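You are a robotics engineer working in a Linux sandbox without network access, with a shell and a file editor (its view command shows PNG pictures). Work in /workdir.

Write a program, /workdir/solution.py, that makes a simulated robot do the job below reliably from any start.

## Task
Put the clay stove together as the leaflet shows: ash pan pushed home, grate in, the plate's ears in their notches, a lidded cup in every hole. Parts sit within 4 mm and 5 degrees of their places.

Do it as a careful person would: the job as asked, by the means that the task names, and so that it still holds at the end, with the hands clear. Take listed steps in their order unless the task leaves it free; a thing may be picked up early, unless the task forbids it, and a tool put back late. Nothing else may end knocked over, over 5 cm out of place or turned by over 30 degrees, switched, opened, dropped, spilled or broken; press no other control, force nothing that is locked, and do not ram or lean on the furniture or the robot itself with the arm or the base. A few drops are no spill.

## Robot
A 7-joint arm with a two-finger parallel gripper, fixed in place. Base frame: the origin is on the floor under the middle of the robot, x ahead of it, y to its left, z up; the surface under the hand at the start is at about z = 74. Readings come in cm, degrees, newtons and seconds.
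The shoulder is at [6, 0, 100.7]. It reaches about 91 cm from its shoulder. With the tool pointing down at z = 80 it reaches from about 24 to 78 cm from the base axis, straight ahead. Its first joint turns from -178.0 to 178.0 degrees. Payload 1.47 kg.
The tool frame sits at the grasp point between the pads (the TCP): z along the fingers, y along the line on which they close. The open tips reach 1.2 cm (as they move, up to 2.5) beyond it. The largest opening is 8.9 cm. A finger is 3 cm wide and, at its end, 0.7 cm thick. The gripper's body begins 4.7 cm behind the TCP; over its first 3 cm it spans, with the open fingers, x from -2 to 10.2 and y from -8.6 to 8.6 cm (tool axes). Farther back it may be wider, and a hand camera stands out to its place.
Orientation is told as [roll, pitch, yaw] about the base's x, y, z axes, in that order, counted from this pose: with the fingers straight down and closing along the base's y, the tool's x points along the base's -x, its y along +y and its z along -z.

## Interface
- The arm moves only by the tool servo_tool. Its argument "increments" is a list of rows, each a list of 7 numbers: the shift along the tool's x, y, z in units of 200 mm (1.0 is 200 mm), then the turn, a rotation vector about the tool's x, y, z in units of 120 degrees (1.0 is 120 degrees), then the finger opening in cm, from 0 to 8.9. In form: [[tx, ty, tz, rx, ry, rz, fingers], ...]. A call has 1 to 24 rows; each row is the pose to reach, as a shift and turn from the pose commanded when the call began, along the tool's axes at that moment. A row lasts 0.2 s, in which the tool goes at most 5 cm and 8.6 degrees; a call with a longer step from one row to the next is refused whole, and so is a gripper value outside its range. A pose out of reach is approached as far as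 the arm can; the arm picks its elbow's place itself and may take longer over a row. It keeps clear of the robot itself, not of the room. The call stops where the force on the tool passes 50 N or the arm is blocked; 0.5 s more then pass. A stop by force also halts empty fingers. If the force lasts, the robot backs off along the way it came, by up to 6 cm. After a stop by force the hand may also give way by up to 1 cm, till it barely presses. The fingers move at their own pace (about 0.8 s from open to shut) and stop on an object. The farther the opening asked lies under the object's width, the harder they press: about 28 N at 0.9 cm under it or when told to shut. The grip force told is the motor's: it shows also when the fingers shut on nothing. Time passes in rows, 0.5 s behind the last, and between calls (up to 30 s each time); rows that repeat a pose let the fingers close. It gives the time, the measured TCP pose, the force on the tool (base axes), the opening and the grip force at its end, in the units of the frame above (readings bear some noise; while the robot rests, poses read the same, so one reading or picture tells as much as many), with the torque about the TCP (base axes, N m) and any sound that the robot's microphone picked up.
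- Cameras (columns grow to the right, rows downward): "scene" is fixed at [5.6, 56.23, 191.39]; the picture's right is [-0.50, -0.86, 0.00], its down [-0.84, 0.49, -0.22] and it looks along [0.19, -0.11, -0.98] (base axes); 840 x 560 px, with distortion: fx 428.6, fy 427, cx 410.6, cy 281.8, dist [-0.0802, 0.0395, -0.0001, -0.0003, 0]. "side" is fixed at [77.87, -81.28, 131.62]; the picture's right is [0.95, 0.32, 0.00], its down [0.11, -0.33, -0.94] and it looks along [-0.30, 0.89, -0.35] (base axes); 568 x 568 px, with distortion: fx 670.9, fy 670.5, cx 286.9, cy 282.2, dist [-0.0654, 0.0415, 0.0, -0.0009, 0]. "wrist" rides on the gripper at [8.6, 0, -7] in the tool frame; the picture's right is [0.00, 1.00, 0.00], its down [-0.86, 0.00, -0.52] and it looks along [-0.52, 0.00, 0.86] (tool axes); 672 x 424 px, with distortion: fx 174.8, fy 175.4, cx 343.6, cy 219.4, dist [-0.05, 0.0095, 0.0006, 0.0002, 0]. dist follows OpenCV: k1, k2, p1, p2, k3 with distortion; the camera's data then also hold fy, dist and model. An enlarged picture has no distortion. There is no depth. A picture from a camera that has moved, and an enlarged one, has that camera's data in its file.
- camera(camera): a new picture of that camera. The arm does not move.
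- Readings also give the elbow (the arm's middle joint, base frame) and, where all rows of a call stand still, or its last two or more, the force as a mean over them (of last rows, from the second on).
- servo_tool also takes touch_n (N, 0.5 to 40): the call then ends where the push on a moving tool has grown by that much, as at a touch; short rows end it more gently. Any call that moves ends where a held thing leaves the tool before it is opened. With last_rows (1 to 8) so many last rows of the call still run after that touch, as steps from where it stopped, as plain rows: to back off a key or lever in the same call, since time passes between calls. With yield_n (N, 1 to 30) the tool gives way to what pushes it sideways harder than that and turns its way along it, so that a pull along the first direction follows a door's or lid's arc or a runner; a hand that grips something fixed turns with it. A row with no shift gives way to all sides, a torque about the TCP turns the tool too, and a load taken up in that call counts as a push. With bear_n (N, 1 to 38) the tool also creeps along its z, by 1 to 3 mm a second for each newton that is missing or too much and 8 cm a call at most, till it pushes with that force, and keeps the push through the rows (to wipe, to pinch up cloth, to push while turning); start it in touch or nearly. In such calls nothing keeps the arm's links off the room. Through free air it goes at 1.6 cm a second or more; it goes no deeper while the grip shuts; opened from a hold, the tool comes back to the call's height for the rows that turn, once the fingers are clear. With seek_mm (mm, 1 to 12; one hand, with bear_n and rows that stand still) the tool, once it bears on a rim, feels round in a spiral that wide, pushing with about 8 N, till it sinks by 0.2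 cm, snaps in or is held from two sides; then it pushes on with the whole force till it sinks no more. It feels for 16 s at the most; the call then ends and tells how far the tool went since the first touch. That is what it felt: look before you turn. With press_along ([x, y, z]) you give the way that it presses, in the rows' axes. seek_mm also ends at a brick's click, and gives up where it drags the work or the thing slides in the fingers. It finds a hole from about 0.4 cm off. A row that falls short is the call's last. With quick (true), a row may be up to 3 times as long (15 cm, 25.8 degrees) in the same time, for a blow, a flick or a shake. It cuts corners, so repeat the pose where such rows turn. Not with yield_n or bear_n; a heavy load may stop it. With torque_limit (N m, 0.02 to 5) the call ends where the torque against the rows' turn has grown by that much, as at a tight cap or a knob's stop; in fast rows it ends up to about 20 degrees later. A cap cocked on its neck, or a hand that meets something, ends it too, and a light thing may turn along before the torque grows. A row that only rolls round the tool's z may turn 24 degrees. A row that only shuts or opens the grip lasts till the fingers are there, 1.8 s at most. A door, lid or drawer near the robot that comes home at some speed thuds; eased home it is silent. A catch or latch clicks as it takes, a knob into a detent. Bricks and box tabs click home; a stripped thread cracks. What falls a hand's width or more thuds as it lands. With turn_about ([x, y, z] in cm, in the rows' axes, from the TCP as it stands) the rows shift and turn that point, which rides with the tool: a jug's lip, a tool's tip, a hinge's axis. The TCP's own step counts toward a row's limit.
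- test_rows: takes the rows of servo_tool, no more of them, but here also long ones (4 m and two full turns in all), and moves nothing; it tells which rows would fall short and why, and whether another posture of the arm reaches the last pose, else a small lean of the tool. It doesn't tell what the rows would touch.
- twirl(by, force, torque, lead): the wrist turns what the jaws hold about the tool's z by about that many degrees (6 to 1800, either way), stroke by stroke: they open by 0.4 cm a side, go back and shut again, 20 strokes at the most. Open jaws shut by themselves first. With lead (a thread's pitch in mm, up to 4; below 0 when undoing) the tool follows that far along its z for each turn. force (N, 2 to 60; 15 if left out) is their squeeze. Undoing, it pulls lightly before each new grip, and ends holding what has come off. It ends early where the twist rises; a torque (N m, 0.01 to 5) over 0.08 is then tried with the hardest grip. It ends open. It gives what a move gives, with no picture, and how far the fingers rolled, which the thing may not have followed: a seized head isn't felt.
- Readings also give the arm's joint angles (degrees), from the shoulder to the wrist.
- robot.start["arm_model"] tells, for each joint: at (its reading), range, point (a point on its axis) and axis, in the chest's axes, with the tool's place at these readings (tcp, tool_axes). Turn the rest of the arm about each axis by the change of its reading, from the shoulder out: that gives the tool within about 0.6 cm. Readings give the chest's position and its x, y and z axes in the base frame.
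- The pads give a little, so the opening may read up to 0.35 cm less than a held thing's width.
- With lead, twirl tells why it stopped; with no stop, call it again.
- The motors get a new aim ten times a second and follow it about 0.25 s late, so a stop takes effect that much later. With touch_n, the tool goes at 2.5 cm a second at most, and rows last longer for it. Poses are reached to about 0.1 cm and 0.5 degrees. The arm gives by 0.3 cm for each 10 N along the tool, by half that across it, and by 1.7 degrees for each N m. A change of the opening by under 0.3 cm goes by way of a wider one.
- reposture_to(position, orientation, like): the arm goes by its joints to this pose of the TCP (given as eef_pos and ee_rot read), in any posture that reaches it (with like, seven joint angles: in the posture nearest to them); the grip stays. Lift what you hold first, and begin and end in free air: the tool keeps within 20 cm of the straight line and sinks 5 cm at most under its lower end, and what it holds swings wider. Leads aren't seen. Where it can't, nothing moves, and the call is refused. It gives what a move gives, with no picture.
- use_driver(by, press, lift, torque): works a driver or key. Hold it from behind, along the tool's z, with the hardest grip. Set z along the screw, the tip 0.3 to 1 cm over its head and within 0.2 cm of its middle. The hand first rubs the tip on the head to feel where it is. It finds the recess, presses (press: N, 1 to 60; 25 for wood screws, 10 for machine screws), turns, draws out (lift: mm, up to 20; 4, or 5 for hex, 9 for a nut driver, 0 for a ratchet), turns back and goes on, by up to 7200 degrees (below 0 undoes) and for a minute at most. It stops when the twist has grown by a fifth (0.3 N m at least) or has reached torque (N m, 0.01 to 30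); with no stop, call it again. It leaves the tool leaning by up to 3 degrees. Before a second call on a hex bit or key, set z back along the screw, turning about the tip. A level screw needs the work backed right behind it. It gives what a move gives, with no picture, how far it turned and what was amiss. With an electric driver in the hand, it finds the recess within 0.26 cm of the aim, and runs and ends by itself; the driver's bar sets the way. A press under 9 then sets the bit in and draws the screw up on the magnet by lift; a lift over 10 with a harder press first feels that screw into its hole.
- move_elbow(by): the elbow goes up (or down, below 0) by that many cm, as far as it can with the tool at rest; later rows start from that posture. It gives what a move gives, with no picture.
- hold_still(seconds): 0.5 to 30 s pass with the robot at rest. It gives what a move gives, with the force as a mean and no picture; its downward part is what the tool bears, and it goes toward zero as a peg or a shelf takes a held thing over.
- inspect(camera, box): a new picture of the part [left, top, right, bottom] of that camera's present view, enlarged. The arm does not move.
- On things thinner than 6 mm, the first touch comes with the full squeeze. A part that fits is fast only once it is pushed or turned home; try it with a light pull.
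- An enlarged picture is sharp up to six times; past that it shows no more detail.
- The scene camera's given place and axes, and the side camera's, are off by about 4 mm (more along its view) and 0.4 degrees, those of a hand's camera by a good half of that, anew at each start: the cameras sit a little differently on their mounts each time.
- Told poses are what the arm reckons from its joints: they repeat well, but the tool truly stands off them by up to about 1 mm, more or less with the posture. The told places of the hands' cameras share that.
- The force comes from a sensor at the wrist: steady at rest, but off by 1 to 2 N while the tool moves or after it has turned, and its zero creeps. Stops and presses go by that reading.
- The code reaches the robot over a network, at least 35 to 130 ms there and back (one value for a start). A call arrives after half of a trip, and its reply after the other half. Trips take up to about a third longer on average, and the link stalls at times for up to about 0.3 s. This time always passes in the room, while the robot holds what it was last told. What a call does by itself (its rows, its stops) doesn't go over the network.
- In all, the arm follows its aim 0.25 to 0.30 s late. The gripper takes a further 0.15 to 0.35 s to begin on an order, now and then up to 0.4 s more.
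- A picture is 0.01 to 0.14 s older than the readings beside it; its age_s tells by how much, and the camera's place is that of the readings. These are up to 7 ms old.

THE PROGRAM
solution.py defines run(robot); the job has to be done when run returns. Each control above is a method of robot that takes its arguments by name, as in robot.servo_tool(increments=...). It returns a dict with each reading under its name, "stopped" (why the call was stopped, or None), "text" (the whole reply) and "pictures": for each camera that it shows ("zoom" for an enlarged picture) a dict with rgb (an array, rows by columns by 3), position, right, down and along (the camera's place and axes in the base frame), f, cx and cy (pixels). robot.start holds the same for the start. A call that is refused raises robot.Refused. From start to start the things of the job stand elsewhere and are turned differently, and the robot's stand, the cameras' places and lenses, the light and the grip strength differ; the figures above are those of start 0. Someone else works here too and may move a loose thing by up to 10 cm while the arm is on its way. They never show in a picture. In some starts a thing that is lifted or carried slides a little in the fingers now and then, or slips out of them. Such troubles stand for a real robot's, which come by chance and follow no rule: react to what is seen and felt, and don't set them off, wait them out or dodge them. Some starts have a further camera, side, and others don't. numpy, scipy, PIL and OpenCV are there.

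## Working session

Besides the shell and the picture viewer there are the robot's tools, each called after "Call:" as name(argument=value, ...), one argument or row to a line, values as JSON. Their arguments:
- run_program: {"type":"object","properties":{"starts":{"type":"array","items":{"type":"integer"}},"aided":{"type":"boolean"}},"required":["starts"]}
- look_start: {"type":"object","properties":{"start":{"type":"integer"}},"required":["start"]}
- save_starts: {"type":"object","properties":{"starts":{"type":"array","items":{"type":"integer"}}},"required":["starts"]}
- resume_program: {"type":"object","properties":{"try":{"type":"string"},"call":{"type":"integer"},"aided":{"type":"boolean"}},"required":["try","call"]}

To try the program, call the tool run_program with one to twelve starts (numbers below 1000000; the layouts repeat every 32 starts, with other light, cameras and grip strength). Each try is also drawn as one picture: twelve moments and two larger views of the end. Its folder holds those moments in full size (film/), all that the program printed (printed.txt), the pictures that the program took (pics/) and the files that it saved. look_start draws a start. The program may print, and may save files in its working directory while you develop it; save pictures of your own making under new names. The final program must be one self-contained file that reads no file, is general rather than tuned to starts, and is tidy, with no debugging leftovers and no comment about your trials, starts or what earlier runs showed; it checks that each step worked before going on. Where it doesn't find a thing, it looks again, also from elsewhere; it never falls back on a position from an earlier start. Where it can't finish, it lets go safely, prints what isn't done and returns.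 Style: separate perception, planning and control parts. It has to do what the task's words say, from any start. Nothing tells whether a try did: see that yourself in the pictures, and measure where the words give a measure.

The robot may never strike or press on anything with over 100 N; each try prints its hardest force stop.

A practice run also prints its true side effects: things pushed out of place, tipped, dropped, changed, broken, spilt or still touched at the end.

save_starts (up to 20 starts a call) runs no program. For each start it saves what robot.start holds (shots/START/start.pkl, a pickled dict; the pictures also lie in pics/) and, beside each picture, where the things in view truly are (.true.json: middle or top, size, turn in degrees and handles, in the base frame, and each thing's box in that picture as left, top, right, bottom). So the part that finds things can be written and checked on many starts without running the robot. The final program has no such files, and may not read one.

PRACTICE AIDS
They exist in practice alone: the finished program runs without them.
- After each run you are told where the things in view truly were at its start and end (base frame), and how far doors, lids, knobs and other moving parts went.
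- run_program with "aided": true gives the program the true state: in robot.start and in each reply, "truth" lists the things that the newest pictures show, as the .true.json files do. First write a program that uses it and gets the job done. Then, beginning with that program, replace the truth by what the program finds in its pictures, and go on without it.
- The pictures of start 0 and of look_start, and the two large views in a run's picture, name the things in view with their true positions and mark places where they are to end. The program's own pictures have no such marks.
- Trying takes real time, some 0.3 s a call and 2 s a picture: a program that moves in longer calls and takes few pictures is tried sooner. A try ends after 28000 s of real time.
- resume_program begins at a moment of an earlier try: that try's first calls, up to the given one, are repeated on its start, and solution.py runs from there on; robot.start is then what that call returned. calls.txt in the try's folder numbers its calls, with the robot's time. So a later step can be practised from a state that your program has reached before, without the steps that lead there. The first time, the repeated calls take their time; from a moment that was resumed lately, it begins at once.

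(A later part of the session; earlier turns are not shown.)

```bash
cd /workdir; ls; wc -l src/*.py; cat dev/build.sh; cat src/a_model.py
```

```text
dev
pics
runs
shots
solution.py
src
start0
view
  358 src/a_model.py
  519 src/b_perception.py
  278 src/c_planning.py
  331 src/d_control.py
  254 src/e_job.py
 1740 total
#!/bin/bash
cd /workdir
cat src/[a-z]_*.py > solution.py
if [ "$1" != "final" ]; then cat dev/wrap.py >> solution.py; for f in "$@"; do cat $f >> solution.py; done; fi
python3 -c "import solution" && wc -l solution.py
"""Puts the clay stove together: ash pan, grate, mould plate, six cups, six lids.

Lengths are in cm and angles in degrees; poses are 4 x 4 matrices in the base frame.
The file has five parts: shapes, perception, planning, control and the job itself.
"""
from collections import Counter
from dataclasses import dataclass, replace
from functools import cached_property, lru_cache, partial
from itertools import product

import cv2
import numpy as np
from scipy import ndimage
from scipy.optimize import differential_evolution, least_squares
from scipy.spatial.transform import Rotation, Slerp

# ======================================================================================
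# Shapes: poses, the hand and the parts
# ======================================================================================

TABLE_Z = 74.0
SHOULDER = np.array([6.0, 0.0, 100.7])
FINGERS_DOWN = np.diag([-1.0, 1.0, -1.0])
inverse = np.linalg.inv


class Setback(Exception):
    """A step did not work out and has to be taken up again."""


def frame(position=(0, 0, 0), turn=(0, 0, 0)):
    """The pose with this position and this rotation vector."""
    pose = np.eye(4)
    pose[:3, :3] = cv2.Rodrigues(np.radians(np.array(turn, float)))[0]
    pose[:3, 3] = position
    return pose


def upright(x, y, z, yaw=0.0):
    return frame((x, y, z), (0, 0, yaw))


def raised(pose, height):
    return frame((0, 0, height)) @ pose


def backed(tool, distance):
    """A tool pose drawn back along the fingers."""
    return tool @ frame((0, 0, -distance))


def moved(pose, points):
    return np.asarray(points, float) @ pose[:3, :3].T + pose[:3, 3]


def unit(vectors):
    return vectors / np.linalg.norm(vectors, axis=-1, keepdims=True)


def bearing(vector):
    return np.degrees(np.arctan2(vector[1], vector[0]))


def wrapped(angle, period=360.0):
    return (angle + period / 2) % period - period / 2


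def yaw_of(pose):
    return bearing(pose[:2, 0])


def tilt_of(pose):
    return np.degrees(np.arccos(np.clip(pose[2, 2], -1, 1)))


def apart(pose, other):
    """The level distance between two poses."""
    return np.linalg.norm(pose[:2, 3] - other[:2, 3])


def ring(radius, z, count=16, centre=(0, 0), span=(0, 360)):
    angles = np.radians(span[0] + (span[1] - span[0]) * (np.arange(count) + 0.5) / count)
    return np.c_[centre[0] + radius * np.cos(angles), centre[1] + radius * np.sin(angles),
                 np.full(count, float(z))]


def lattice(xs, ys, zs):
    return np.stack(np.meshgrid(xs, ys, zs, indexing="ij"), -1).reshape(-1, 3).astype(float)


def level_grid(centre, reach, step):
    """A square of points round a centre and at its height."""
    shifts = np.arange(-reach, reach + step / 2, step)
    return (lattice(shifts, shifts, [0]) + centre).reshape(len(shifts), -1, 3)


def box_points(box, spacing, margin=0.0):
    return lattice(*(np.linspace(low - margin, high + margin, int((high - low) / spacing) + 2)
                     for low, high in box))


def lathed(*profile, centre=(0, 0)):
    """Points of a round body with these (radius, height) corners."""
    return np.vstack([ring(radius, z, int(12 + 3 * radius), centre) for radius, z in profile])


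# ---- The hand ----

WIDEST = 8.9


def hand_pose(position, heading, lean=0.0, roll=0.0):
    """The tool with its camera toward `heading`; a lean above 0 lifts the camera's side."""
    pose = frame(position)
    pose[:3, :3] = Rotation.from_euler(
        "ZYX", [heading + 180, lean, roll], degrees=True).as_matrix() @ FINGERS_DOWN
    return pose


def hand_angles(pose):
    """The heading, lean and roll of a tool pose."""
    return Rotation.from_matrix(pose[:3, :3] @ FINGERS_DOWN).as_euler("ZYX", degrees=True) - [180, 0, 0]


def tip_depth(opening):
    """How far the finger tips reach beyond the TCP: they swing on links 5.5 cm long."""
    return np.sqrt(5.5 ** 2 - (opening / 2 - 0.9) ** 2) - 3.0


def finger_boxes(opening):
    """The fingers and their links as (x, y, z) ranges in the tool frame."""
    pad, tip = opening / 2, tip_depth(opening)
    finger = [((-1.55, 1.55), (pad, pad + 0.75), (tip - 5.6, tip)),
              ((-0.9, 0.9), (pad + 0.7, pad + 1.4), (tip - 5.6, tip - 0.9)),
              ((-1.7, 1.7), (pad + 0.3, pad + 2.2), (-4.7, tip - 4.0)),
              ((-0.8, 0.8), (3.0, 5.4 + 0.36 * opening), (-8.5, tip - 6.0))]
    return finger + [(x, (-y[1], -y[0]), z) for x, y, z in finger]


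PALM_BOX = ((-2.8, 2.8), (-5.3, 5.3), (-8.2, -4.6))
UPPER_HAND_BOXES = [((-3.8, 3.8), (-5.3, 5.3), (-24.0, -8.2)),
                    ((-5.9, -3.0), (-2.3, 2.3), (-12.4, -8.2)),
                    ((3.0, 8.0), (-0.6, 0.6), (-13.0, -8.5)),
                    ((7.3, 10.9), (-1.4, 1.4), (-10.0, -6.3))]


@lru_cache
def hand_points(opening):
    """Points that fill the hand, in the tool frame."""
    return np.vstack([box_points(box, 1.6) for box in finger_boxes(opening)]
                     + [box_points(box, 3.5) for box in [PALM_BOX] + UPPER_HAND_BOXES])


# ---- Edges that pictures show ----

# Two ways in which redness, yellowness and brightness may rise from outside an edge to inside.
CLAY_EDGE = ((1.0, 0.0, 0.0), (1.0, 0.0, 0.0))
LID_EDGE = ((0.8, 0.5, 0.0), (0.0, 0.5, 0.2))
IRON_EDGE = ((-0.5, -0.5, -0.1), (0.0, 0.0, -0.3))
STEEL_EDGE = ((-0.7, -0.7, 0.0), (-0.4, -0.4, 0.2))
LIT_EDGE = ((0.5, 0.0, 0.7), (0.5, 0.0, 0.7))
TOP_EDGE = ((0.0, 0.3, 0.7), (0.0, 0.0, 0.6))
HOLE_EDGE = ((-0.5, -0.5, 0.3), (0.0, 0.0, 0.5))

# An edge is part of the outline on the side near the camera, on the far side, or always.
NEAR, FAR, ALWAYS = 1, -1, 0
EDGE = np.dtype([("point", float, 3), ("tangent", float, 3), ("side", int), ("cue", float, (2, 3))])


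def edge(points, side, cue):
    """An edge through these points; seen from above, the part lies to its left."""
    samples = np.zeros(len(points), EDGE)
    samples["point"], samples["side"], samples["cue"] = points, side, cue
    samples["tangent"] = unit(np.gradient(points, axis=0, edge_order=2))
    return samples


def wall(points, bottom, top, cue):
    """The two edges of an upright wall that stands on these points."""
    return np.r_[edge(points + [0, 0, bottom], NEAR, cue), edge(points + [0, 0, top], FAR, cue)]


def line(start, end, z=0.0, count=12):
    return np.linspace((*start, z), (*end, z), count)


def twice(edges):
    """These edges and their copy half a turn round."""
    copy = edges.copy()
    copy["point"] *= [-1, -1, 1]
    copy["tangent"] *= [-1, -1, 1]
    return np.r_[edges, copy]


# ---- The parts; each has its origin under its middle ----

WOOD, CLAY, BLACK, GREY = 1, 2, 4, 8
ANY = WOOD | CLAY | BLACK | GREY


@dataclass(frozen=True)
class Grip:
    point: tuple      # the lowest point between the pads, in the part's frame
    width: float      # the part's width there
    opening: float    # the opening with which the fingers come and go


@dataclass(eq=False)
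class Kind:
    name: str
    colours: list                     # (points, the materials that a picture shows there)
    count: int = 1
    period: int = 0                   # the turn after which it looks the same; 0 if it is round
    material: int = CLAY
    solids: list = None               # the corners of the convex bodies that make it up
    columns: list = None              # (x, y, radius, bottom, top): they enclose it as an obstacle
    edges: np.ndarray = None
    seated_edges: np.ndarray = None   # the edges that show once it is in the stove
    grip: Grip = None

    @property
    def corners(self):
        return np.vstack(self.solids)

    @property
    def middle(self):
        """The middle of its main body."""
        return self.solids[0].mean(0)

    @property
    def radius(self):
        return np.linalg.norm(self.corners[:, :2], axis=1).max()


@dataclass(eq=False)
class Part:
    kind: Kind
    pose: np.ndarray
    seated: bool = False
    astray: bool = False    # it is not known to stand upright on the table
    tries: int = 0


# The stove's door faces along its -y; its notches lie on its x axis.
STOVE_RADIUS, STOVE_HEIGHT = 11.9, 10.6
SILL_Z, GRATE_Z, PLATE_Z = 0.6, 5.0, 9.75
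CHAMBER_BACK = 4.2
RIM_EDGES = twice(np.r_[edge(ring(11.87, 10.47, 60, span=(16, 164)), ALWAYS, CLAY_EDGE),
                        edge(ring(11.85, PLATE_Z, 8, span=(-9, 9)), ALWAYS, CLAY_EDGE)])
NOTCH_EDGES = twice(np.r_[edge(line((10.5, 2.8), (11.35, 2.8), 10.55, 8), ALWAYS, LIT_EDGE),
                          edge(line((11.35, -2.8), (10.5, -2.8), 10.55, 8), ALWAYS, LIT_EDGE)])
CHAMBER_EDGES = np.r_[edge(line((-3.87, -2.5), (-3.87, 2.8), 3.38, 24), ALWAYS, CLAY_EDGE),
                      edge(line((-3.0, 4.18), (3.0, 4.18), 3.38, 24), ALWAYS, CLAY_EDGE),
                      edge(line((3.87, 2.8), (3.87, -2.5), 3.38, 24), ALWAYS, CLAY_EDGE)]
CHAMBER_COLOURS = [(np.r_[lattice([-3.5, 3.5], range(-3, 4), [3.4]), lattice(range(-3, 4), [3.8], [3.4])],
                    ANY - CLAY),
                   (lattice(np.linspace(-2, 2, 9), [-4.5, -4.8], [3.4]), ANY - CLAY),
                   (np.r_[lattice([-4.3, 4.3], range(-3, 4), [3.4]), lattice(range(-3, 4), [4.6], [3.4])],
                    CLAY)]
STOVE = Kind("stove",
             colours=[(np.r_[ring(11.2, 10.4, 32), ring(8.0, 7.5)], CLAY),
                      (ring(12.7, 10.4, 32), ANY - CLAY), (ring(1.5, 3.4, 8), ANY - CLAY)],
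             columns=([(0, 0, 9.7, 0, GRATE_Z)] + [(x, y, 2.2, 4, z) for x, y, z in ring(8.8, 7, 24)]
                      + [(x, y, 2.2, 7, z) for x, y, z in ring(9.8, STOVE_HEIGHT, 24)]),
             edges=np.r_[RIM_EDGES, NOTCH_EDGES, CHAMBER_EDGES], seated_edges=np.r_[RIM_EDGES, NOTCH_EDGES])

# The pan's tray lies toward its +y, its knob toward its -y.
PAN_NOSE, PAN_KNOB = 9.7, -8.7
PAN_PUSH = Grip((0, PAN_KNOB - 2.3, 0.7), 1.0, 1.0)    # the fingers' edges cradle the knob from behind
HANDLE_EDGES = np.r_[edge(line((0.8, -7.0), (0.8, -3.5), 0.23), ALWAYS, STEEL_EDGE),
                     edge(line((-0.8, -3.5), (-0.8, -7.0), 0.23), ALWAYS, STEEL_EDGE),
                     edge(line((-3.2, -2.7), (3.2, -2.7), 2.15, 24), ALWAYS, STEEL_EDGE),
                     edge(ring(0.9, 2.9, 24, (0, PAN_KNOB)), FAR, CLAY_EDGE)]
PAN = Kind("ash pan", period=360, material=ANY - WOOD,
           colours=[(lattice([0, -2, 2], [3.5, -0.5, 1.5, 5.5, 7.5], [1.0]), GREY),
                    (np.r_[lattice([-3, 3], range(-2, 10, 2), [1.2]),
                           lattice([-1.5, 0, 1.5], [-2, 9], [1.2])], GREY | BLACK),
                    (np.r_[lattice([-4.8, 4.8], range(-2, 10, 2), [1.2]),
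                           lattice([-3, -2, 2, 3], [-4, 10.8], [1.2])], WOOD | CLAY),
                    (lattice([-0.3, 0.3], [-4.5, -5.5, -6.5], [0.3]), ANY - WOOD),
                    (ring(0.4, 2.0, 6, (0, PAN_KNOB)), CLAY)],
           solids=[box_points(((-3.7, 3.7), (-2.7, PAN_NOSE), (0, 2.15)), 3.0),
                   box_points(((-0.8, 0.8), (PAN_KNOB, -2.7), (0, 0.25)), 3.0),
                   lathed((0.9, 0), (0.9, 3.2), centre=(0, PAN_KNOB))],
           columns=([(x, y, 2.3, 0, 2.2) for x in (-1.8, 1.8) for y in (-0.8, 2.1, 4.9, 7.8)]
                    + [(0, -5, 2.0, 0, 0.3), (0, PAN_KNOB, 1.2, 0, 3.2)]),
           edges=np.r_[edge(line((3.7, -2.2), (3.7, 9.2), 2.15, 30), ALWAYS, STEEL_EDGE),
                       edge(line((3.2, 9.7), (-3.2, 9.7), 2.15, 24), ALWAYS, STEEL_EDGE),
                       edge(line((-3.7, 9.2), (-3.7, -2.2), 2.15, 30), ALWAYS, STEEL_EDGE),
                       HANDLE_EDGES],
           seated_edges=HANDLE_EDGES, grip=Grip((0, -0.1, 0.4), 7.4, WIDEST))

GRATE = Kind("grate", material=BLACK | GREY,
             colours=[(np.r_[ring(2.2, 1.0, 8), ring(5.7, 0.7, 24)], BLACK),
                      (ring(7.2, 0.5, 24), ANY - BLACK)],
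             solids=[lathed((6.3, 0), (6.3, 1.0)), lathed((0.9, 1.0), (0.9, 3.4))],
             columns=[(0, 0, 6.3, 0, 1.0), (0, 0, 1.2, 0, 3.4)],
             edges=wall(ring(6.3, 0, 90), 0.05, 0.97, IRON_EDGE),
             seated_edges=edge(ring(6.3, 0.98, 90), ALWAYS, HOLE_EDGE), grip=Grip((0, 0, 1.45), 1.8, 4.5))

# The plate's ears lie on its x axis.
PLATE_THICKNESS = 1.12
HOLES = ring(6.8, 0, 6)[:, :2]
EAR_EDGES = twice(np.r_[wall(line((10.8, -2.5), (12.6, -2.5), count=8), 0, 1.1, IRON_EDGE),
                        wall(line((13.11, -2.0), (13.11, 2.0), count=10), 0, 1.1, IRON_EDGE),
                        wall(line((12.6, 2.5), (10.8, 2.5), count=8), 0, 1.1, IRON_EDGE)])
PLATE = Kind("mould plate", period=180, material=BLACK | GREY,
             colours=[(np.r_[ring(2.5, 1.1, 6), ring(9.8, 0.8, 18), ring(6.8, 1.1, 6, span=(30, 390))], BLACK),
                      (np.vstack([ring(1.2, 0.6, 4, hole) for hole in HOLES]), ANY - BLACK),
                      (lattice([-12.4, -11.4, 11.4, 12.4], [-1.8, 1.8], [0.8]), BLACK),
                      (np.r_[ring(11.5, 0.6, 10, span=(15, 165)), ring(11.5, 0.6, 10, span=(195, 345))],
                       ANY - BLACK)],
             solids=[lathed((10.5, 0), (10.5, PLATE_THICKNESS)), lathed((1.1, 1.0), (1.1, 4.4)),
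                     box_points(((-13.1, 13.1), (-2.5, 2.5), (0, PLATE_THICKNESS)), 6.0)],
             columns=[(0, 0, 10.5, 0, 1.1), (0, 0, 1.3, 0, 4.4), (11, 0, 3.3, 0, 1.1), (-11, 0, 3.3, 0, 1.1)],
             edges=np.concatenate(
                 [twice(wall(ring(10.5, 0, 40, span=(18, 162)), 0, PLATE_THICKNESS, IRON_EDGE)), EAR_EDGES]
                 + [wall(ring(2.24, 0, 24, hole, (360, 0)), 0, PLATE_THICKNESS, IRON_EDGE) for hole in HOLES]),
             seated_edges=np.concatenate(
                 [twice(edge(ring(10.48, PLATE_THICKNESS, 40, span=(18, 162)), FAR, TOP_EDGE)), EAR_EDGES]
                 + [wall(ring(2.22, 0, 40, hole, (360, 0)), 0.08, PLATE_THICKNESS, HOLE_EDGE) for hole in HOLES]),
             grip=Grip((0, 0, 1.7), 2.2, 5.0))

CUP_HEIGHT = 2.4
CUP_IN_PLATE, LID_ON_CUP = 0.17, 1.76     # how far each lies above the part that bears it
MOUTH_EDGES = edge(ring(2.34, 2.39, 48, span=(360, 0)), ALWAYS, LIT_EDGE)
CUP_EDGES = np.r_[wall(ring(2.68, 0, 60), 1.03, 2.36, CLAY_EDGE), MOUTH_EDGES]
CUP = Kind("cup", count=6,
           colours=[(np.r_[ring(0.8, 1.7, 4), ring(2.2, 1.7)], CLAY), (ring(3.6, 1.7), ANY - CLAY)],
           solids=[lathed((2.7, 1.0), (2.7, CUP_HEIGHT)), lathed((1.7, 0), (2.15, 1.0))],
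           columns=[(0, 0, 2.7, 0, CUP_HEIGHT)],
           edges=CUP_EDGES, seated_edges=CUP_EDGES, grip=Grip((0, 0, 1.3), 5.4, 6.8))

LID = Kind("lid", count=6,
           colours=[(np.r_[ring(1.3, 1.2, 6), ring(2.1, 0.9)], CLAY), (ring(3.4, 0.9), ANY - CLAY)],
           solids=[lathed((2.65, 0.65), (2.65, 0.97)), lathed((1.9, 0), (2.2, 0.65), (2.6, 1.0), (0.9, 1.45)),
                   lathed((0.75, 1.4), (0.75, 3.35))],
           columns=[(0, 0, 2.65, 0, 1.5), (0, 0, 1.0, 0, 3.4)],
           edges=wall(ring(2.64, 0, 72), 0.65, 0.97, LID_EDGE),
           seated_edges=edge(ring(2.655, 0.98, 72), ALWAYS, TOP_EDGE), grip=Grip((0, 0, 1.9), 1.5, 3.4))


def on_leaflet(across, up):
    """Points of the leaflet's face, which leans back toward its +y."""
    return moved(frame(turn=(60, 0, 0)), lattice(across, up, [0]))


LEAFLET_CORNERS = on_leaflet([-21, 21], [0, 29.7])
LEAFLET = Kind("leaflet", period=360,
               colours=[(np.r_[on_leaflet([0, -20.2, -10.1, 10.1, 20.2], [1.5, 6, 11, 16, 21]),
                               on_leaflet([-15, -5, 5, 15], [0.7])], GREY),
                        (on_leaflet([-16.5, -13.5, -6.5, -3.5, 3.5, 6.5, 13.5, 16.5], [5, 17]), ANY - GREY),
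                        (lattice(range(-20, 21, 5), [-1.0], [0]), WOOD),
                        (on_leaflet([-22.3, 22.3], [1, 4, 7]), WOOD)])

SMALL_KINDS = (CUP, LID)
LOOSE_KINDS = (PAN, GRATE, PLATE, *SMALL_KINDS)
```

```bash
cd /workdir; cat src/e_job.py; cat dev/drop.py; cat dev/wrap.py
```

```text
# ======================================================================================
# The job
# ======================================================================================

# Where the pan's middle lies along the stove's y axis.
PAN_CLEAR, PAN_AT_DOOR, PAN_HALF_IN = -22.8, -19.4, -14.6
PAN_HOME = CHAMBER_BACK - PAN_NOSE


def sits_at(kind, pose, goal, slack, tilt=2.7):
    """Whether a part, as measured, lies within `slack` and `tilt` of its place."""
    shift = moved(pose, kind.middle) - moved(goal, kind.middle)
    turn = wrapped(yaw_of(pose) - yaw_of(goal), kind.period or 1)
    return np.hypot(*shift[:2]) < slack and abs(shift[2]) < 0.5 and abs(turn) < 3.5 and tilt_of(pose) < tilt


class Job:
    """Assembles the stove step by step and checks each step."""

    def __init__(self, robot):
        self.arm = Arm(robot)
        self.eyes = Eyes(robot, self.arm)
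        self.world = World(SHOULDER[:2])
        self.planner = Planner(self.world)
        self.hand = Handler(self.arm, self.eyes, self.world, self.planner)

    # ---- Finding things ----

    def wide_views(self):
        """Views of the whole table: with the arm drawn to either side, then from the wrist."""
        side = -np.copysign(80, self.eyes.scene_place[1, 3])
        self.arm.fingers = WIDEST
        for direction in (side, -side):
            self.hand.travel(polar_pose(direction, 32, TABLE_Z + 34))
            yield self.eyes.scene()
        if self.world.stove is not None:
            for point in moved(self.world.stove, ring(STOVE_RADIUS + 7, 0, 5)):
                self.hand.travel(self.planner.lookout(point, 20))
                yield self.eyes.wrist()
        for direction in np.linspace(-side, side, 5):
            self.hand.travel(polar_pose(direction, 48, TABLE_Z + 34, lean=25))
            yield self.eyes.wrist()

    def stove_view(self, height, twist=0.0, margin=2.5):
        top = moved(self.world.stove, (0, 0, STOVE_HEIGHT))
        return self.hand.look_at(top, STOVE_RADIUS + margin, height, twist)

    def find_things(self):
        """Finds everything, then measures the stove and the wrist camera's mounting together."""
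        for view in self.wide_views():
            self.world.survey(view)
            if self.world.is_complete():
                break
        if self.world.stove is None:
            raise Setback("the stove is not in sight")
        views = [self.stove_view(height, twist) for height, twist in ((16, 0), (11, -100), (9, 0), (11, 100))]
        fix, stove, share = calibrate(views, measure_empty_stove(views[0], self.world.stove)[0])
        if share < 0.45:
            self.world.stove = None
            raise Setback("the stove could not be measured")
        error = stove[:3, 3] - self.world.stove[:3, 3]
        self.eyes.correct(fix, error)
        self.world.shift(error)
        self.world.stove = stove

    def suspects(self, kind):
        """Points at which a missing part may lie: first on the stove, then on the table."""
        world = self.world
        if kind is not PAN:
            centre = moved(world.stove, (0, 0, 3 + (GRATE_Z if kind is GRATE else PLATE_Z)))
            points = patches(world.strays_only(self.stove_view(16), kind, True), kind, centre, 24)
            yield from (point for point in points if world.is_on_stove(frame(point)))
        for view in self.wide_views():
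            world.survey(view)
            if not world.lacks(kind):
                return
            points = patches(world.strays_only(view, kind, False), kind, moved(world.stove, (0, 0, 1.5)), 85)
            yield from [point for point in points
                        if world.inside_table(point) > 0 and np.linalg.norm(point - SHOULDER) < 88][:2]

    def search(self, kind):
        """Looks for missing parts of a kind, and stands up those that have fallen."""
        visited = []
        for point in self.suspects(kind):
            if all(np.linalg.norm(point - other) > 2.5 for other in visited):
                visited.append(point)
                self.world.parts.append(Part(kind, frame(point - kind.middle), astray=True))
                self.hand.rescue(self.world.parts[-1])
            if not self.world.lacks(kind):
                return

    def loose(self, kind):
        """The part of this kind that is to be taken next: the one nearest to the stove."""
        for part in [part for part in self.world.parts if part.astray and (part.kind is kind or part.tries < 3)]:
            part.tries += 1
            self.hand.rescue(part)
        if self.world.lacks(kind):
            self.search(kind)
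        parts = self.world.of(kind, seated=False)
        if not parts:
            raise Setback(f"no loose {kind.name} is in sight")
        return min(parts, key=lambda part: apart(part.pose, self.world.stove))

    # ---- The ash pan ----

    def pan_at(self, y, x=0.0, lift=0.0):
        return self.world.stove @ upright(x, y, SILL_Z + lift)

    def fit_pan(self):
        pan = self.loose(PAN)
        while self.planner.in_doorway():
            self.hand.move_aside(self.planner.in_doorway()[0])
        x, y, _ = moved(inverse(self.world.stove) @ pan.pose, (0, PAN_NOSE, 0))
        if abs(x) > 0.7 or y < PAN_AT_DOOR + PAN_NOSE + 2.5:
            self.start_pan(pan)
        self.push_pan_home(pan)

    def start_pan(self, pan):
        """Slides the pan's nose into the door and lets go."""
        hand = self.hand
        if self.planner.door_grip(pan) is None:
            before_door = self.pan_at(PAN_CLEAR, lift=-SILL_Z)
            hand.pick(pan, partial(self.planner.grip_for, goal=before_door))
            hand.set_down(before_door @ inverse(hand.hold))
        hand.pick(pan, self.planner.door_grip)

        def tool_at(y, x=0.0, lift=0.3):
            return self.pan_at(y, x, lift) @ inverse(hand.hold)

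        hover = tool_at(PAN_CLEAR - 1.7, lift=3.5)
        hand.travel(hover if np.isfinite(strain(hover)) else tool_at(PAN_CLEAR, lift=3.5))
        for x in (0, 0, 0.17, -0.17, 0.34, -0.34):
            hand.look_at_load()
            if self.arm.feel(tool_at(PAN_AT_DOOR, x)):
                raise Setback("something stands before the door")
            if not self.arm.feel(tool_at(PAN_HALF_IN, x), stride=0.25):
                self.arm.feel(tool_at(PAN_HALF_IN, x, -0.1), 3, stride=0.15)
                return hand.let_go()
            hand.check_load()
            self.arm.move(tool_at(PAN_AT_DOOR, x), tool_at(PAN_CLEAR, lift=1.5), stride=0.6)
        raise Setback("the ash pan caught at the door")

    def push_pan_home(self, pan):
        """Pushes the pan by its knob till it meets the back of the chamber."""
        def behind(pose, gap):
            return grip_pose(pose @ upright(0, -gap, 0), PAN_PUSH, yaw_of(self.world.stove) - 90, 0)

        def look(pose):
            self.arm.fingers = WIDEST
            self.hand.travel(raised(behind(pose, -1.0), 9))
            view = self.world.table_only(self.hand.close_up(PAN, pose))
            pan.pose, share = measure([view], PAN.seated_edges, pose, SLIDING)
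            if share < 0.4:
                raise Setback("the ash pan's handle is not in sight")

        look(pan.pose)
        self.arm.fingers = PAN_PUSH.opening
        self.arm.move(raised(behind(pan.pose, 1.0), 4.0), stride=1.5)
        if self.arm.feel(raised(behind(pan.pose, 1.0), 0.3)):
            raise Setback("the fingers met something on the way down")
        home = self.pan_at(PAN_HOME)
        stopped = self.arm.feel(behind(home, 0.8), 10) or self.arm.feel(behind(home, -0.8), 5, stride=0.1)
        short = moved(inverse(home), behind(home, 0)[:3, 3])[1] - moved(inverse(home), self.arm.pose[:3, 3])[1]
        pan.pose = self.pan_at(PAN_HOME - short)
        self.arm.move(behind(pan.pose, 1.0), raised(behind(pan.pose, 1.5), 5), stride=1.5)
        look(pan.pose)
        if not (stopped and short < 0.3 and sits_at(PAN, pan.pose, home, slack=0.5)):
            raise Setback("the ash pan is not home")
        pan.seated = True

    # ---- The parts that go in from above ----

    def seat(self, kind, goal, bearer=None, approach=3.5):
        """Brings a part to its place in the stove and sees that it sits there."""
        part = self.loose(kind)
        if self.planner.grip_for(part, goal) is None:
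            self.hand.move_aside(part)
        self.hand.pick(part, partial(self.planner.grip_for, goal=goal))
        goal = self.hand.insert(goal, approach, bearer)
        if not self.confirm(part, goal, [self.hand.close_up(kind, part.pose)], 0.38, 4.5 if kind is LID else 2.7):
            raise Setback(f"the {kind.name} does not sit properly")

    @staticmethod
    def confirm(part, goal, views, slack, tilt):
        """Measures a part in the stove and notes whether it sits at its goal."""
        part.pose, share = measure(views, part.kind.seated_edges, part.pose, UNSETTLED)
        part.seated = share > 0.45 and sits_at(part.kind, part.pose, goal, slack, tilt)
        part.astray = not part.seated
        if part.seated:
            part.pose = upright(*part.pose[:2, 3], goal[2, 3], yaw_of(part.pose))
        return part.seated

    def seat_all(self, kind, places):
        """Fills these places (goal, bearer), the farthest first, then looks them over from two sides."""
        for goal, bearer in sorted(places, key=lambda place: -apart(place[0], frame(SHOULDER))):
            if all(apart(goal, part.pose) > 2 for part in self.world.of(kind, seated=True)):
                self.seat(kind, goal, bearer)
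        views = [self.stove_view(14, twist) for twist in (-80, 80)]
        if not all([self.confirm(part, part.pose, views, 0.7, 8.0) for part in self.world.of(kind, seated=True)]):
            raise Setback(f"a {kind.name} has come out of its place")

    def fit_grate(self):
        self.seat(GRATE, raised(self.world.stove, GRATE_Z), approach=6.5)

    def fit_plate(self):
        self.seat(PLATE, raised(self.world.stove, PLATE_Z))

    def fit_cups(self):
        plate = self.world.of(PLATE, seated=True)[0]
        self.seat_all(CUP, [(plate.pose @ upright(*hole, CUP_IN_PLATE), plate) for hole in HOLES])

    def fit_lids(self):
        self.seat_all(LID, [(raised(cup.pose, LID_ON_CUP), cup) for cup in self.world.of(CUP, seated=True)])

    # ---- The whole ----

    def recover(self):
        """Frees the hand, and sees how things lie around it and whether the stove has stayed."""
        self.hand.free_hand()
        if self.world.stove is not None:
            self.world.notice(self.eyes.wrist(), self.arm.pose[:2, 3], 25)
            self.world.follow_stove(self.stove_view(16, margin=12))

    def withdraw(self):
        self.hand.free_hand()
        self.hand.travel(polar_pose(bearing(self.arm.pose[:3, 3] - SHOULDER), 38, TABLE_Z + 34))

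    def attempt(self, name, step, tries=10):
        """Tries a step till it works, or fails so often without a further part going in; tells which."""
        failures = Counter()
        while max(failures.values(), default=0) < tries:
            try:
                if failures:
                    self.recover()
                step()
                return True
            except Setback as setback:
                print(f"{name}: {setback}")
                failures[sum(part.seated for part in self.world.parts)] += 1
        return False

    def run(self):
        steps = [("finding the parts", self.find_things), ("ash pan", self.fit_pan), ("grate", self.fit_grate),
                 ("mould plate", self.fit_plate), ("cups", self.fit_cups), ("lids", self.fit_lids)]
        while steps and self.attempt(*steps[0]):
            steps.pop(0)
        self.attempt("withdrawing", self.withdraw, 3)
        print("Not done: " + ", ".join(name for name, _ in steps) if steps else "The stove is put together.")


def run(robot):
    Job(robot).run()

# dev only: lets parts fall on the way, to exercise the recovery
_rng=np.random.default_rng(int(_tm.time()*1000)%100000)
_DROP={'ash pan':0.3,'grate':0.4,'mould plate':0.3,'cup':0.35,'lid':0.35}
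_fr=Handler._follow_route
def _follow(s,goal):
    if s.load and not s.load.astray and _rng.random()<_DROP[s.load.kind.name]:
        rows=paced([s.arm.pose,*s.planner.route(s.arm.pose,goal,s.arm.joints[-1],s.grip.width,s.load,s.hold)],3.0)
        k=_rng.integers(max(4,len(rows)-12),len(rows)+1)
        s.arm._send(rows[:k]); _log('DROPPING',s.load.kind.name,'from',(s.arm.pose@s.hold)[:3,3],'stove dist %.1f'%apart(s.arm.pose,s.world.stove))
        f=s.arm.fingers; s.arm.grip(s.grip.width+0.9); s.arm.move(raised(s.arm.pose,3)); s.arm.grip(f); return
    _fr(s,goal)
Handler._follow_route=_follow


# ---- DEV ----
import pickle as _pk, time as _tm, traceback as _tb
np.set_printoptions(precision=2, suppress=True, linewidth=200)
_N={'clay stove':STOVE,'ash pan':PAN,'fire grate':GRATE,'mould plate':PLATE,'clay cake cup':CUP,'clay cup lid':LID}
class _D: f=None; truth=None; n=0; t=0; job=None; rec=[]; pics=0; prev=None; depth=0
def _log(*a):
    print('[%d %.0f]'%(_D.n,_D.t),' '*_D.depth,*a,file=_D.f,flush=True)
def _fmt(o): return '%s %s yaw %s tilt %s z %s'%(o['name'][-5:],o['centre'],o.get('yaw'),o.get('tilt'),o.get('foot_top_z'))
class _R:
    def __init__(s,r): s._r=r; s.start=r.start; s.Refused=r.Refused
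    def __getattr__(s,k):
        fn=getattr(s._r,k)
        def call(**kw):
            _D.n+=1
            try: r=fn(**kw)
            except s._r.Refused as e:
                _log('REFUSED',k,e); raise
            _D.t=r.get('time_s',_D.t)
            for p in r.get('pictures',{}).values(): _D.pics+=1; p['id']=_D.n
            if k not in('camera','inspect','hold_still'):
                extra={q:r[q] for q in r if q not in ('stopped','text','time_s','eef_pos','ee_rot','force','mean force','torque','grip_width','finger_force','joint angles','elbow',"joints allow a turn about the tool's z of",'chest position','chest axes','truth','pictures')}
                _log('.',k[:5],len(kw.get('increments',[])),kw.get('touch_n',''),r['eef_pos'],r['ee_rot'],'F',r['force'],'w',r['grip_width'],'q',[round(q) for q in r['joint angles']],('STOP '+r['stopped'][:150]) if r['stopped'] else '',extra or '', r['text'][:120].replace('\n',' ') if 'short' in r['text'] else '')
            if r.get('truth'):
                T=r['truth']; held=_D.job and _D.job.load
                if _D.prev is not None:
                    for o in T:
                        same=[p for p in _D.prev if p['name']==o['name']]
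                        near=held and _N.get(o['name']) is held.kind and np.linalg.norm(np.array(o['centre'])-(r.get('eef_pos') or _D.job.arm.pose[:3,3]))<6
                        if near and 'eef_pos' in r and k=='servo_tool': _log('     held',np.subtract(o['centre'],r['eef_pos']),'yaw',o['yaw'],'tilt',o['tilt'],o['foot_top_z'])
                        if not near and not any(np.linalg.norm(np.subtract(p['centre'],o['centre']))<0.15 and abs(p.get('tilt',0)-o.get('tilt',0))<2 for p in same): _log('   CHANGED',_fmt(o))
                _D.prev=T+[p for p in (_D.prev or []) if p not in T][:60]; _D.truth=T
            return r
        return call
def _vs(kind,pose):
    c=[o for o in _D.truth or [] if _N.get(o['name']) is kind]
    if not c: return ''
    h=max(q[4] for q in kind.columns); mid=moved(pose,(0,0,h/2))
    o=min(c,key=lambda o:np.linalg.norm(mid-o['centre']))
    return 'err %s dyaw %.1f true tilt %s'%(mid-o['centre'],wrapped(yaw_of(pose)-o['yaw'],kind.period or 360) if kind.period or kind is STOVE else 0,o.get('tilt'))
def _kind(edges):
    for k in _N.values():
        if edges is k.edges or edges is k.seated_edges: return k
    for k in _N.values():
        if (np.abs(k.edges['point']-edges['point'][0]).sum(1)<1e-6).any(): return k
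_view_init=View.__init__
def _vi(s,picture,fix): _view_init(s,picture,fix); s.id=picture.get('id'); s.picture=picture; s.tool=_D.job.arm.pose
View.__init__=_vi
def _pack(v): return dict(pic={k:(cv2.imencode('.jpg',np.asarray(x),[1,96])[1] if k=='rgb' else x) for k,x in v.picture.items()},fix=inverse(told_place(v.picture))@v.pose,tool=v.tool,clear=np.packbits(v.clear))
_views={}
_measure=measure
def measure(views,edges,guess,*a,**k):
    p,s=_measure(views,edges,guess,*a,**k); kind=_kind(edges)
    _log('measure pic',*[v.id for v in views],kind and kind.name,p[:3,3],'yaw %.1f tilt %.1f share %.2f'%(yaw_of(p),tilt_of(p),s),'moved',p[:3,3]-guess[:3,3],_vs(kind,p) if kind else '')
    for view in views: _views[view.id]=_pack(view); _D.rec.append(dict(id=view.id,kind=kind and kind.name,edges=edges,guess=guess,pose=p,share=s,truth=_D.truth,args=a))
    return p,s
_fs=fit_silhouette
def fit_silhouette(views,kind,centre,heights):
    t=_tm.process_time(); p,s=_fs(views,kind,centre,heights)
    _log('SILHOUETTE pic',*[v.id for v in views],kind.name,p[:3,3],'tilt %.0f share %.2f cpu %.0f'%(tilt_of(p),s,_tm.process_time()-t),_vs(kind,p))
    for v in views: _views[v.id]=_pack(v)
    _D.sil.append(dict(ids=[v.id for v in views],kind=kind.name,centre=centre,heights=heights,pose=p,share=s,truth=_D.truth))
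    return p,s
_D.sil=[]
_calibrate=calibrate
def calibrate(views,stove):
    f,p,s=_calibrate(views,stove); _log('calibrate',f[:3,3],rotation_vector(f),p[:3,3],'yaw %.2f share %.2f'%(yaw_of(p),s),_vs(STOVE,p))
    for v in views: _views[v.id]=dict(_pack(v),fix=inverse(told_place(v.picture))@v.pose@f); _D.rec.append(dict(id=v.id,kind='stove',edges=STOVE.edges,guess=stove,pose=p,share=s,truth=_D.truth))
    return f,p,s
def _trace(cls,name):
    fn=getattr(cls,name)
    def w(s,*a,**k):
        (_log if cls is not World else lambda *a:0)('>',name,*[x.kind.name+str(x.pose[:3,3]) if isinstance(x,Part) else x.name for x in a if isinstance(x,(Part,Kind))]); _D.depth+=1
        try: return fn(s,*a,**k)
        except Setback as e:
            if not getattr(e,'seen',0): e.seen=1; _log('SETBACK',e)
            raise
        finally:
            _D.depth-=1
            if cls is World:
                _views[a[0].id]=_pack(a[0]); _log('world pic',a[0].id,' '.join('%s(%.1f,%.1f)'%(p.kind.name[-5:],*p.pose[:2,3]) for p in s.parts if not p.seated), *(['leaflet',s.leaflet[:2,3],round(yaw_of(s.leaflet))] if name=='survey' and s.leaflet is not None else []))
    setattr(cls,name,w)
for _c in [c for c in list(globals().values()) if isinstance(c,type) and c.__name__ in ('Job','Handler')]:
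    for _n,_f in list(vars(_c).items()):
        if callable(_f) and not isinstance(_f,staticmethod) and _n[0]!='_' and _n not in('suspects','look_at','__init__','run','steps','wide_views','check_load','pan_at','part_view','stove_view','travel','is_holding','close_up','_follow_route','open_place','attempt','grasp','locate','look_at_load','let_go','loose','hover'): _trace(_c,_n)
_trace(World,'survey'); _trace(World,'notice')
_send0=Arm._send
def _send(s,poses,**k):
    r=_send0(s,poses,**k)
    if not r:
        a,b=offset(poses[-1],s.pose)
        if abs(a).max()>0.12 or abs(b).max()>0.6: _log('   miss',a,b)
    return r
Arm._send=_send
_job_init=Job.__init__
def _ji(s,r): _job_init(s,r); _D.job=getattr(s,'hand',s)
Job.__init__=_ji
_run=run
def run(robot):
    _D.f=open('log.txt','w'); _D.truth=_D.prev=robot.start.get('truth'); t0=_tm.time(); c0=_tm.process_time()
    try: _run(_R(robot))
    except Exception: _log(_tb.format_exc()); print(_tb.format_exc()[-700:])
    _log('END real %.0f cpu %.0f pics %d'%(_tm.time()-t0,_tm.process_time()-c0,_D.pics))
    if _D.truth:
        o=[o for o in _D.truth if o['name']=='clay stove']
        if o:
            S=inverse(upright(*o[0]['centre'][:2],74,o[0]['yaw']))
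            for q in _D.truth: _log('FINAL',q['name'],moved(S,q['centre']),round(wrapped(q.get('yaw',0)-o[0]['yaw'])),q.get('tilt'))
    _pk.dump(dict(rec=_D.rec,views=_views,sil=_D.sil),open('rec.pkl','wb'))
```

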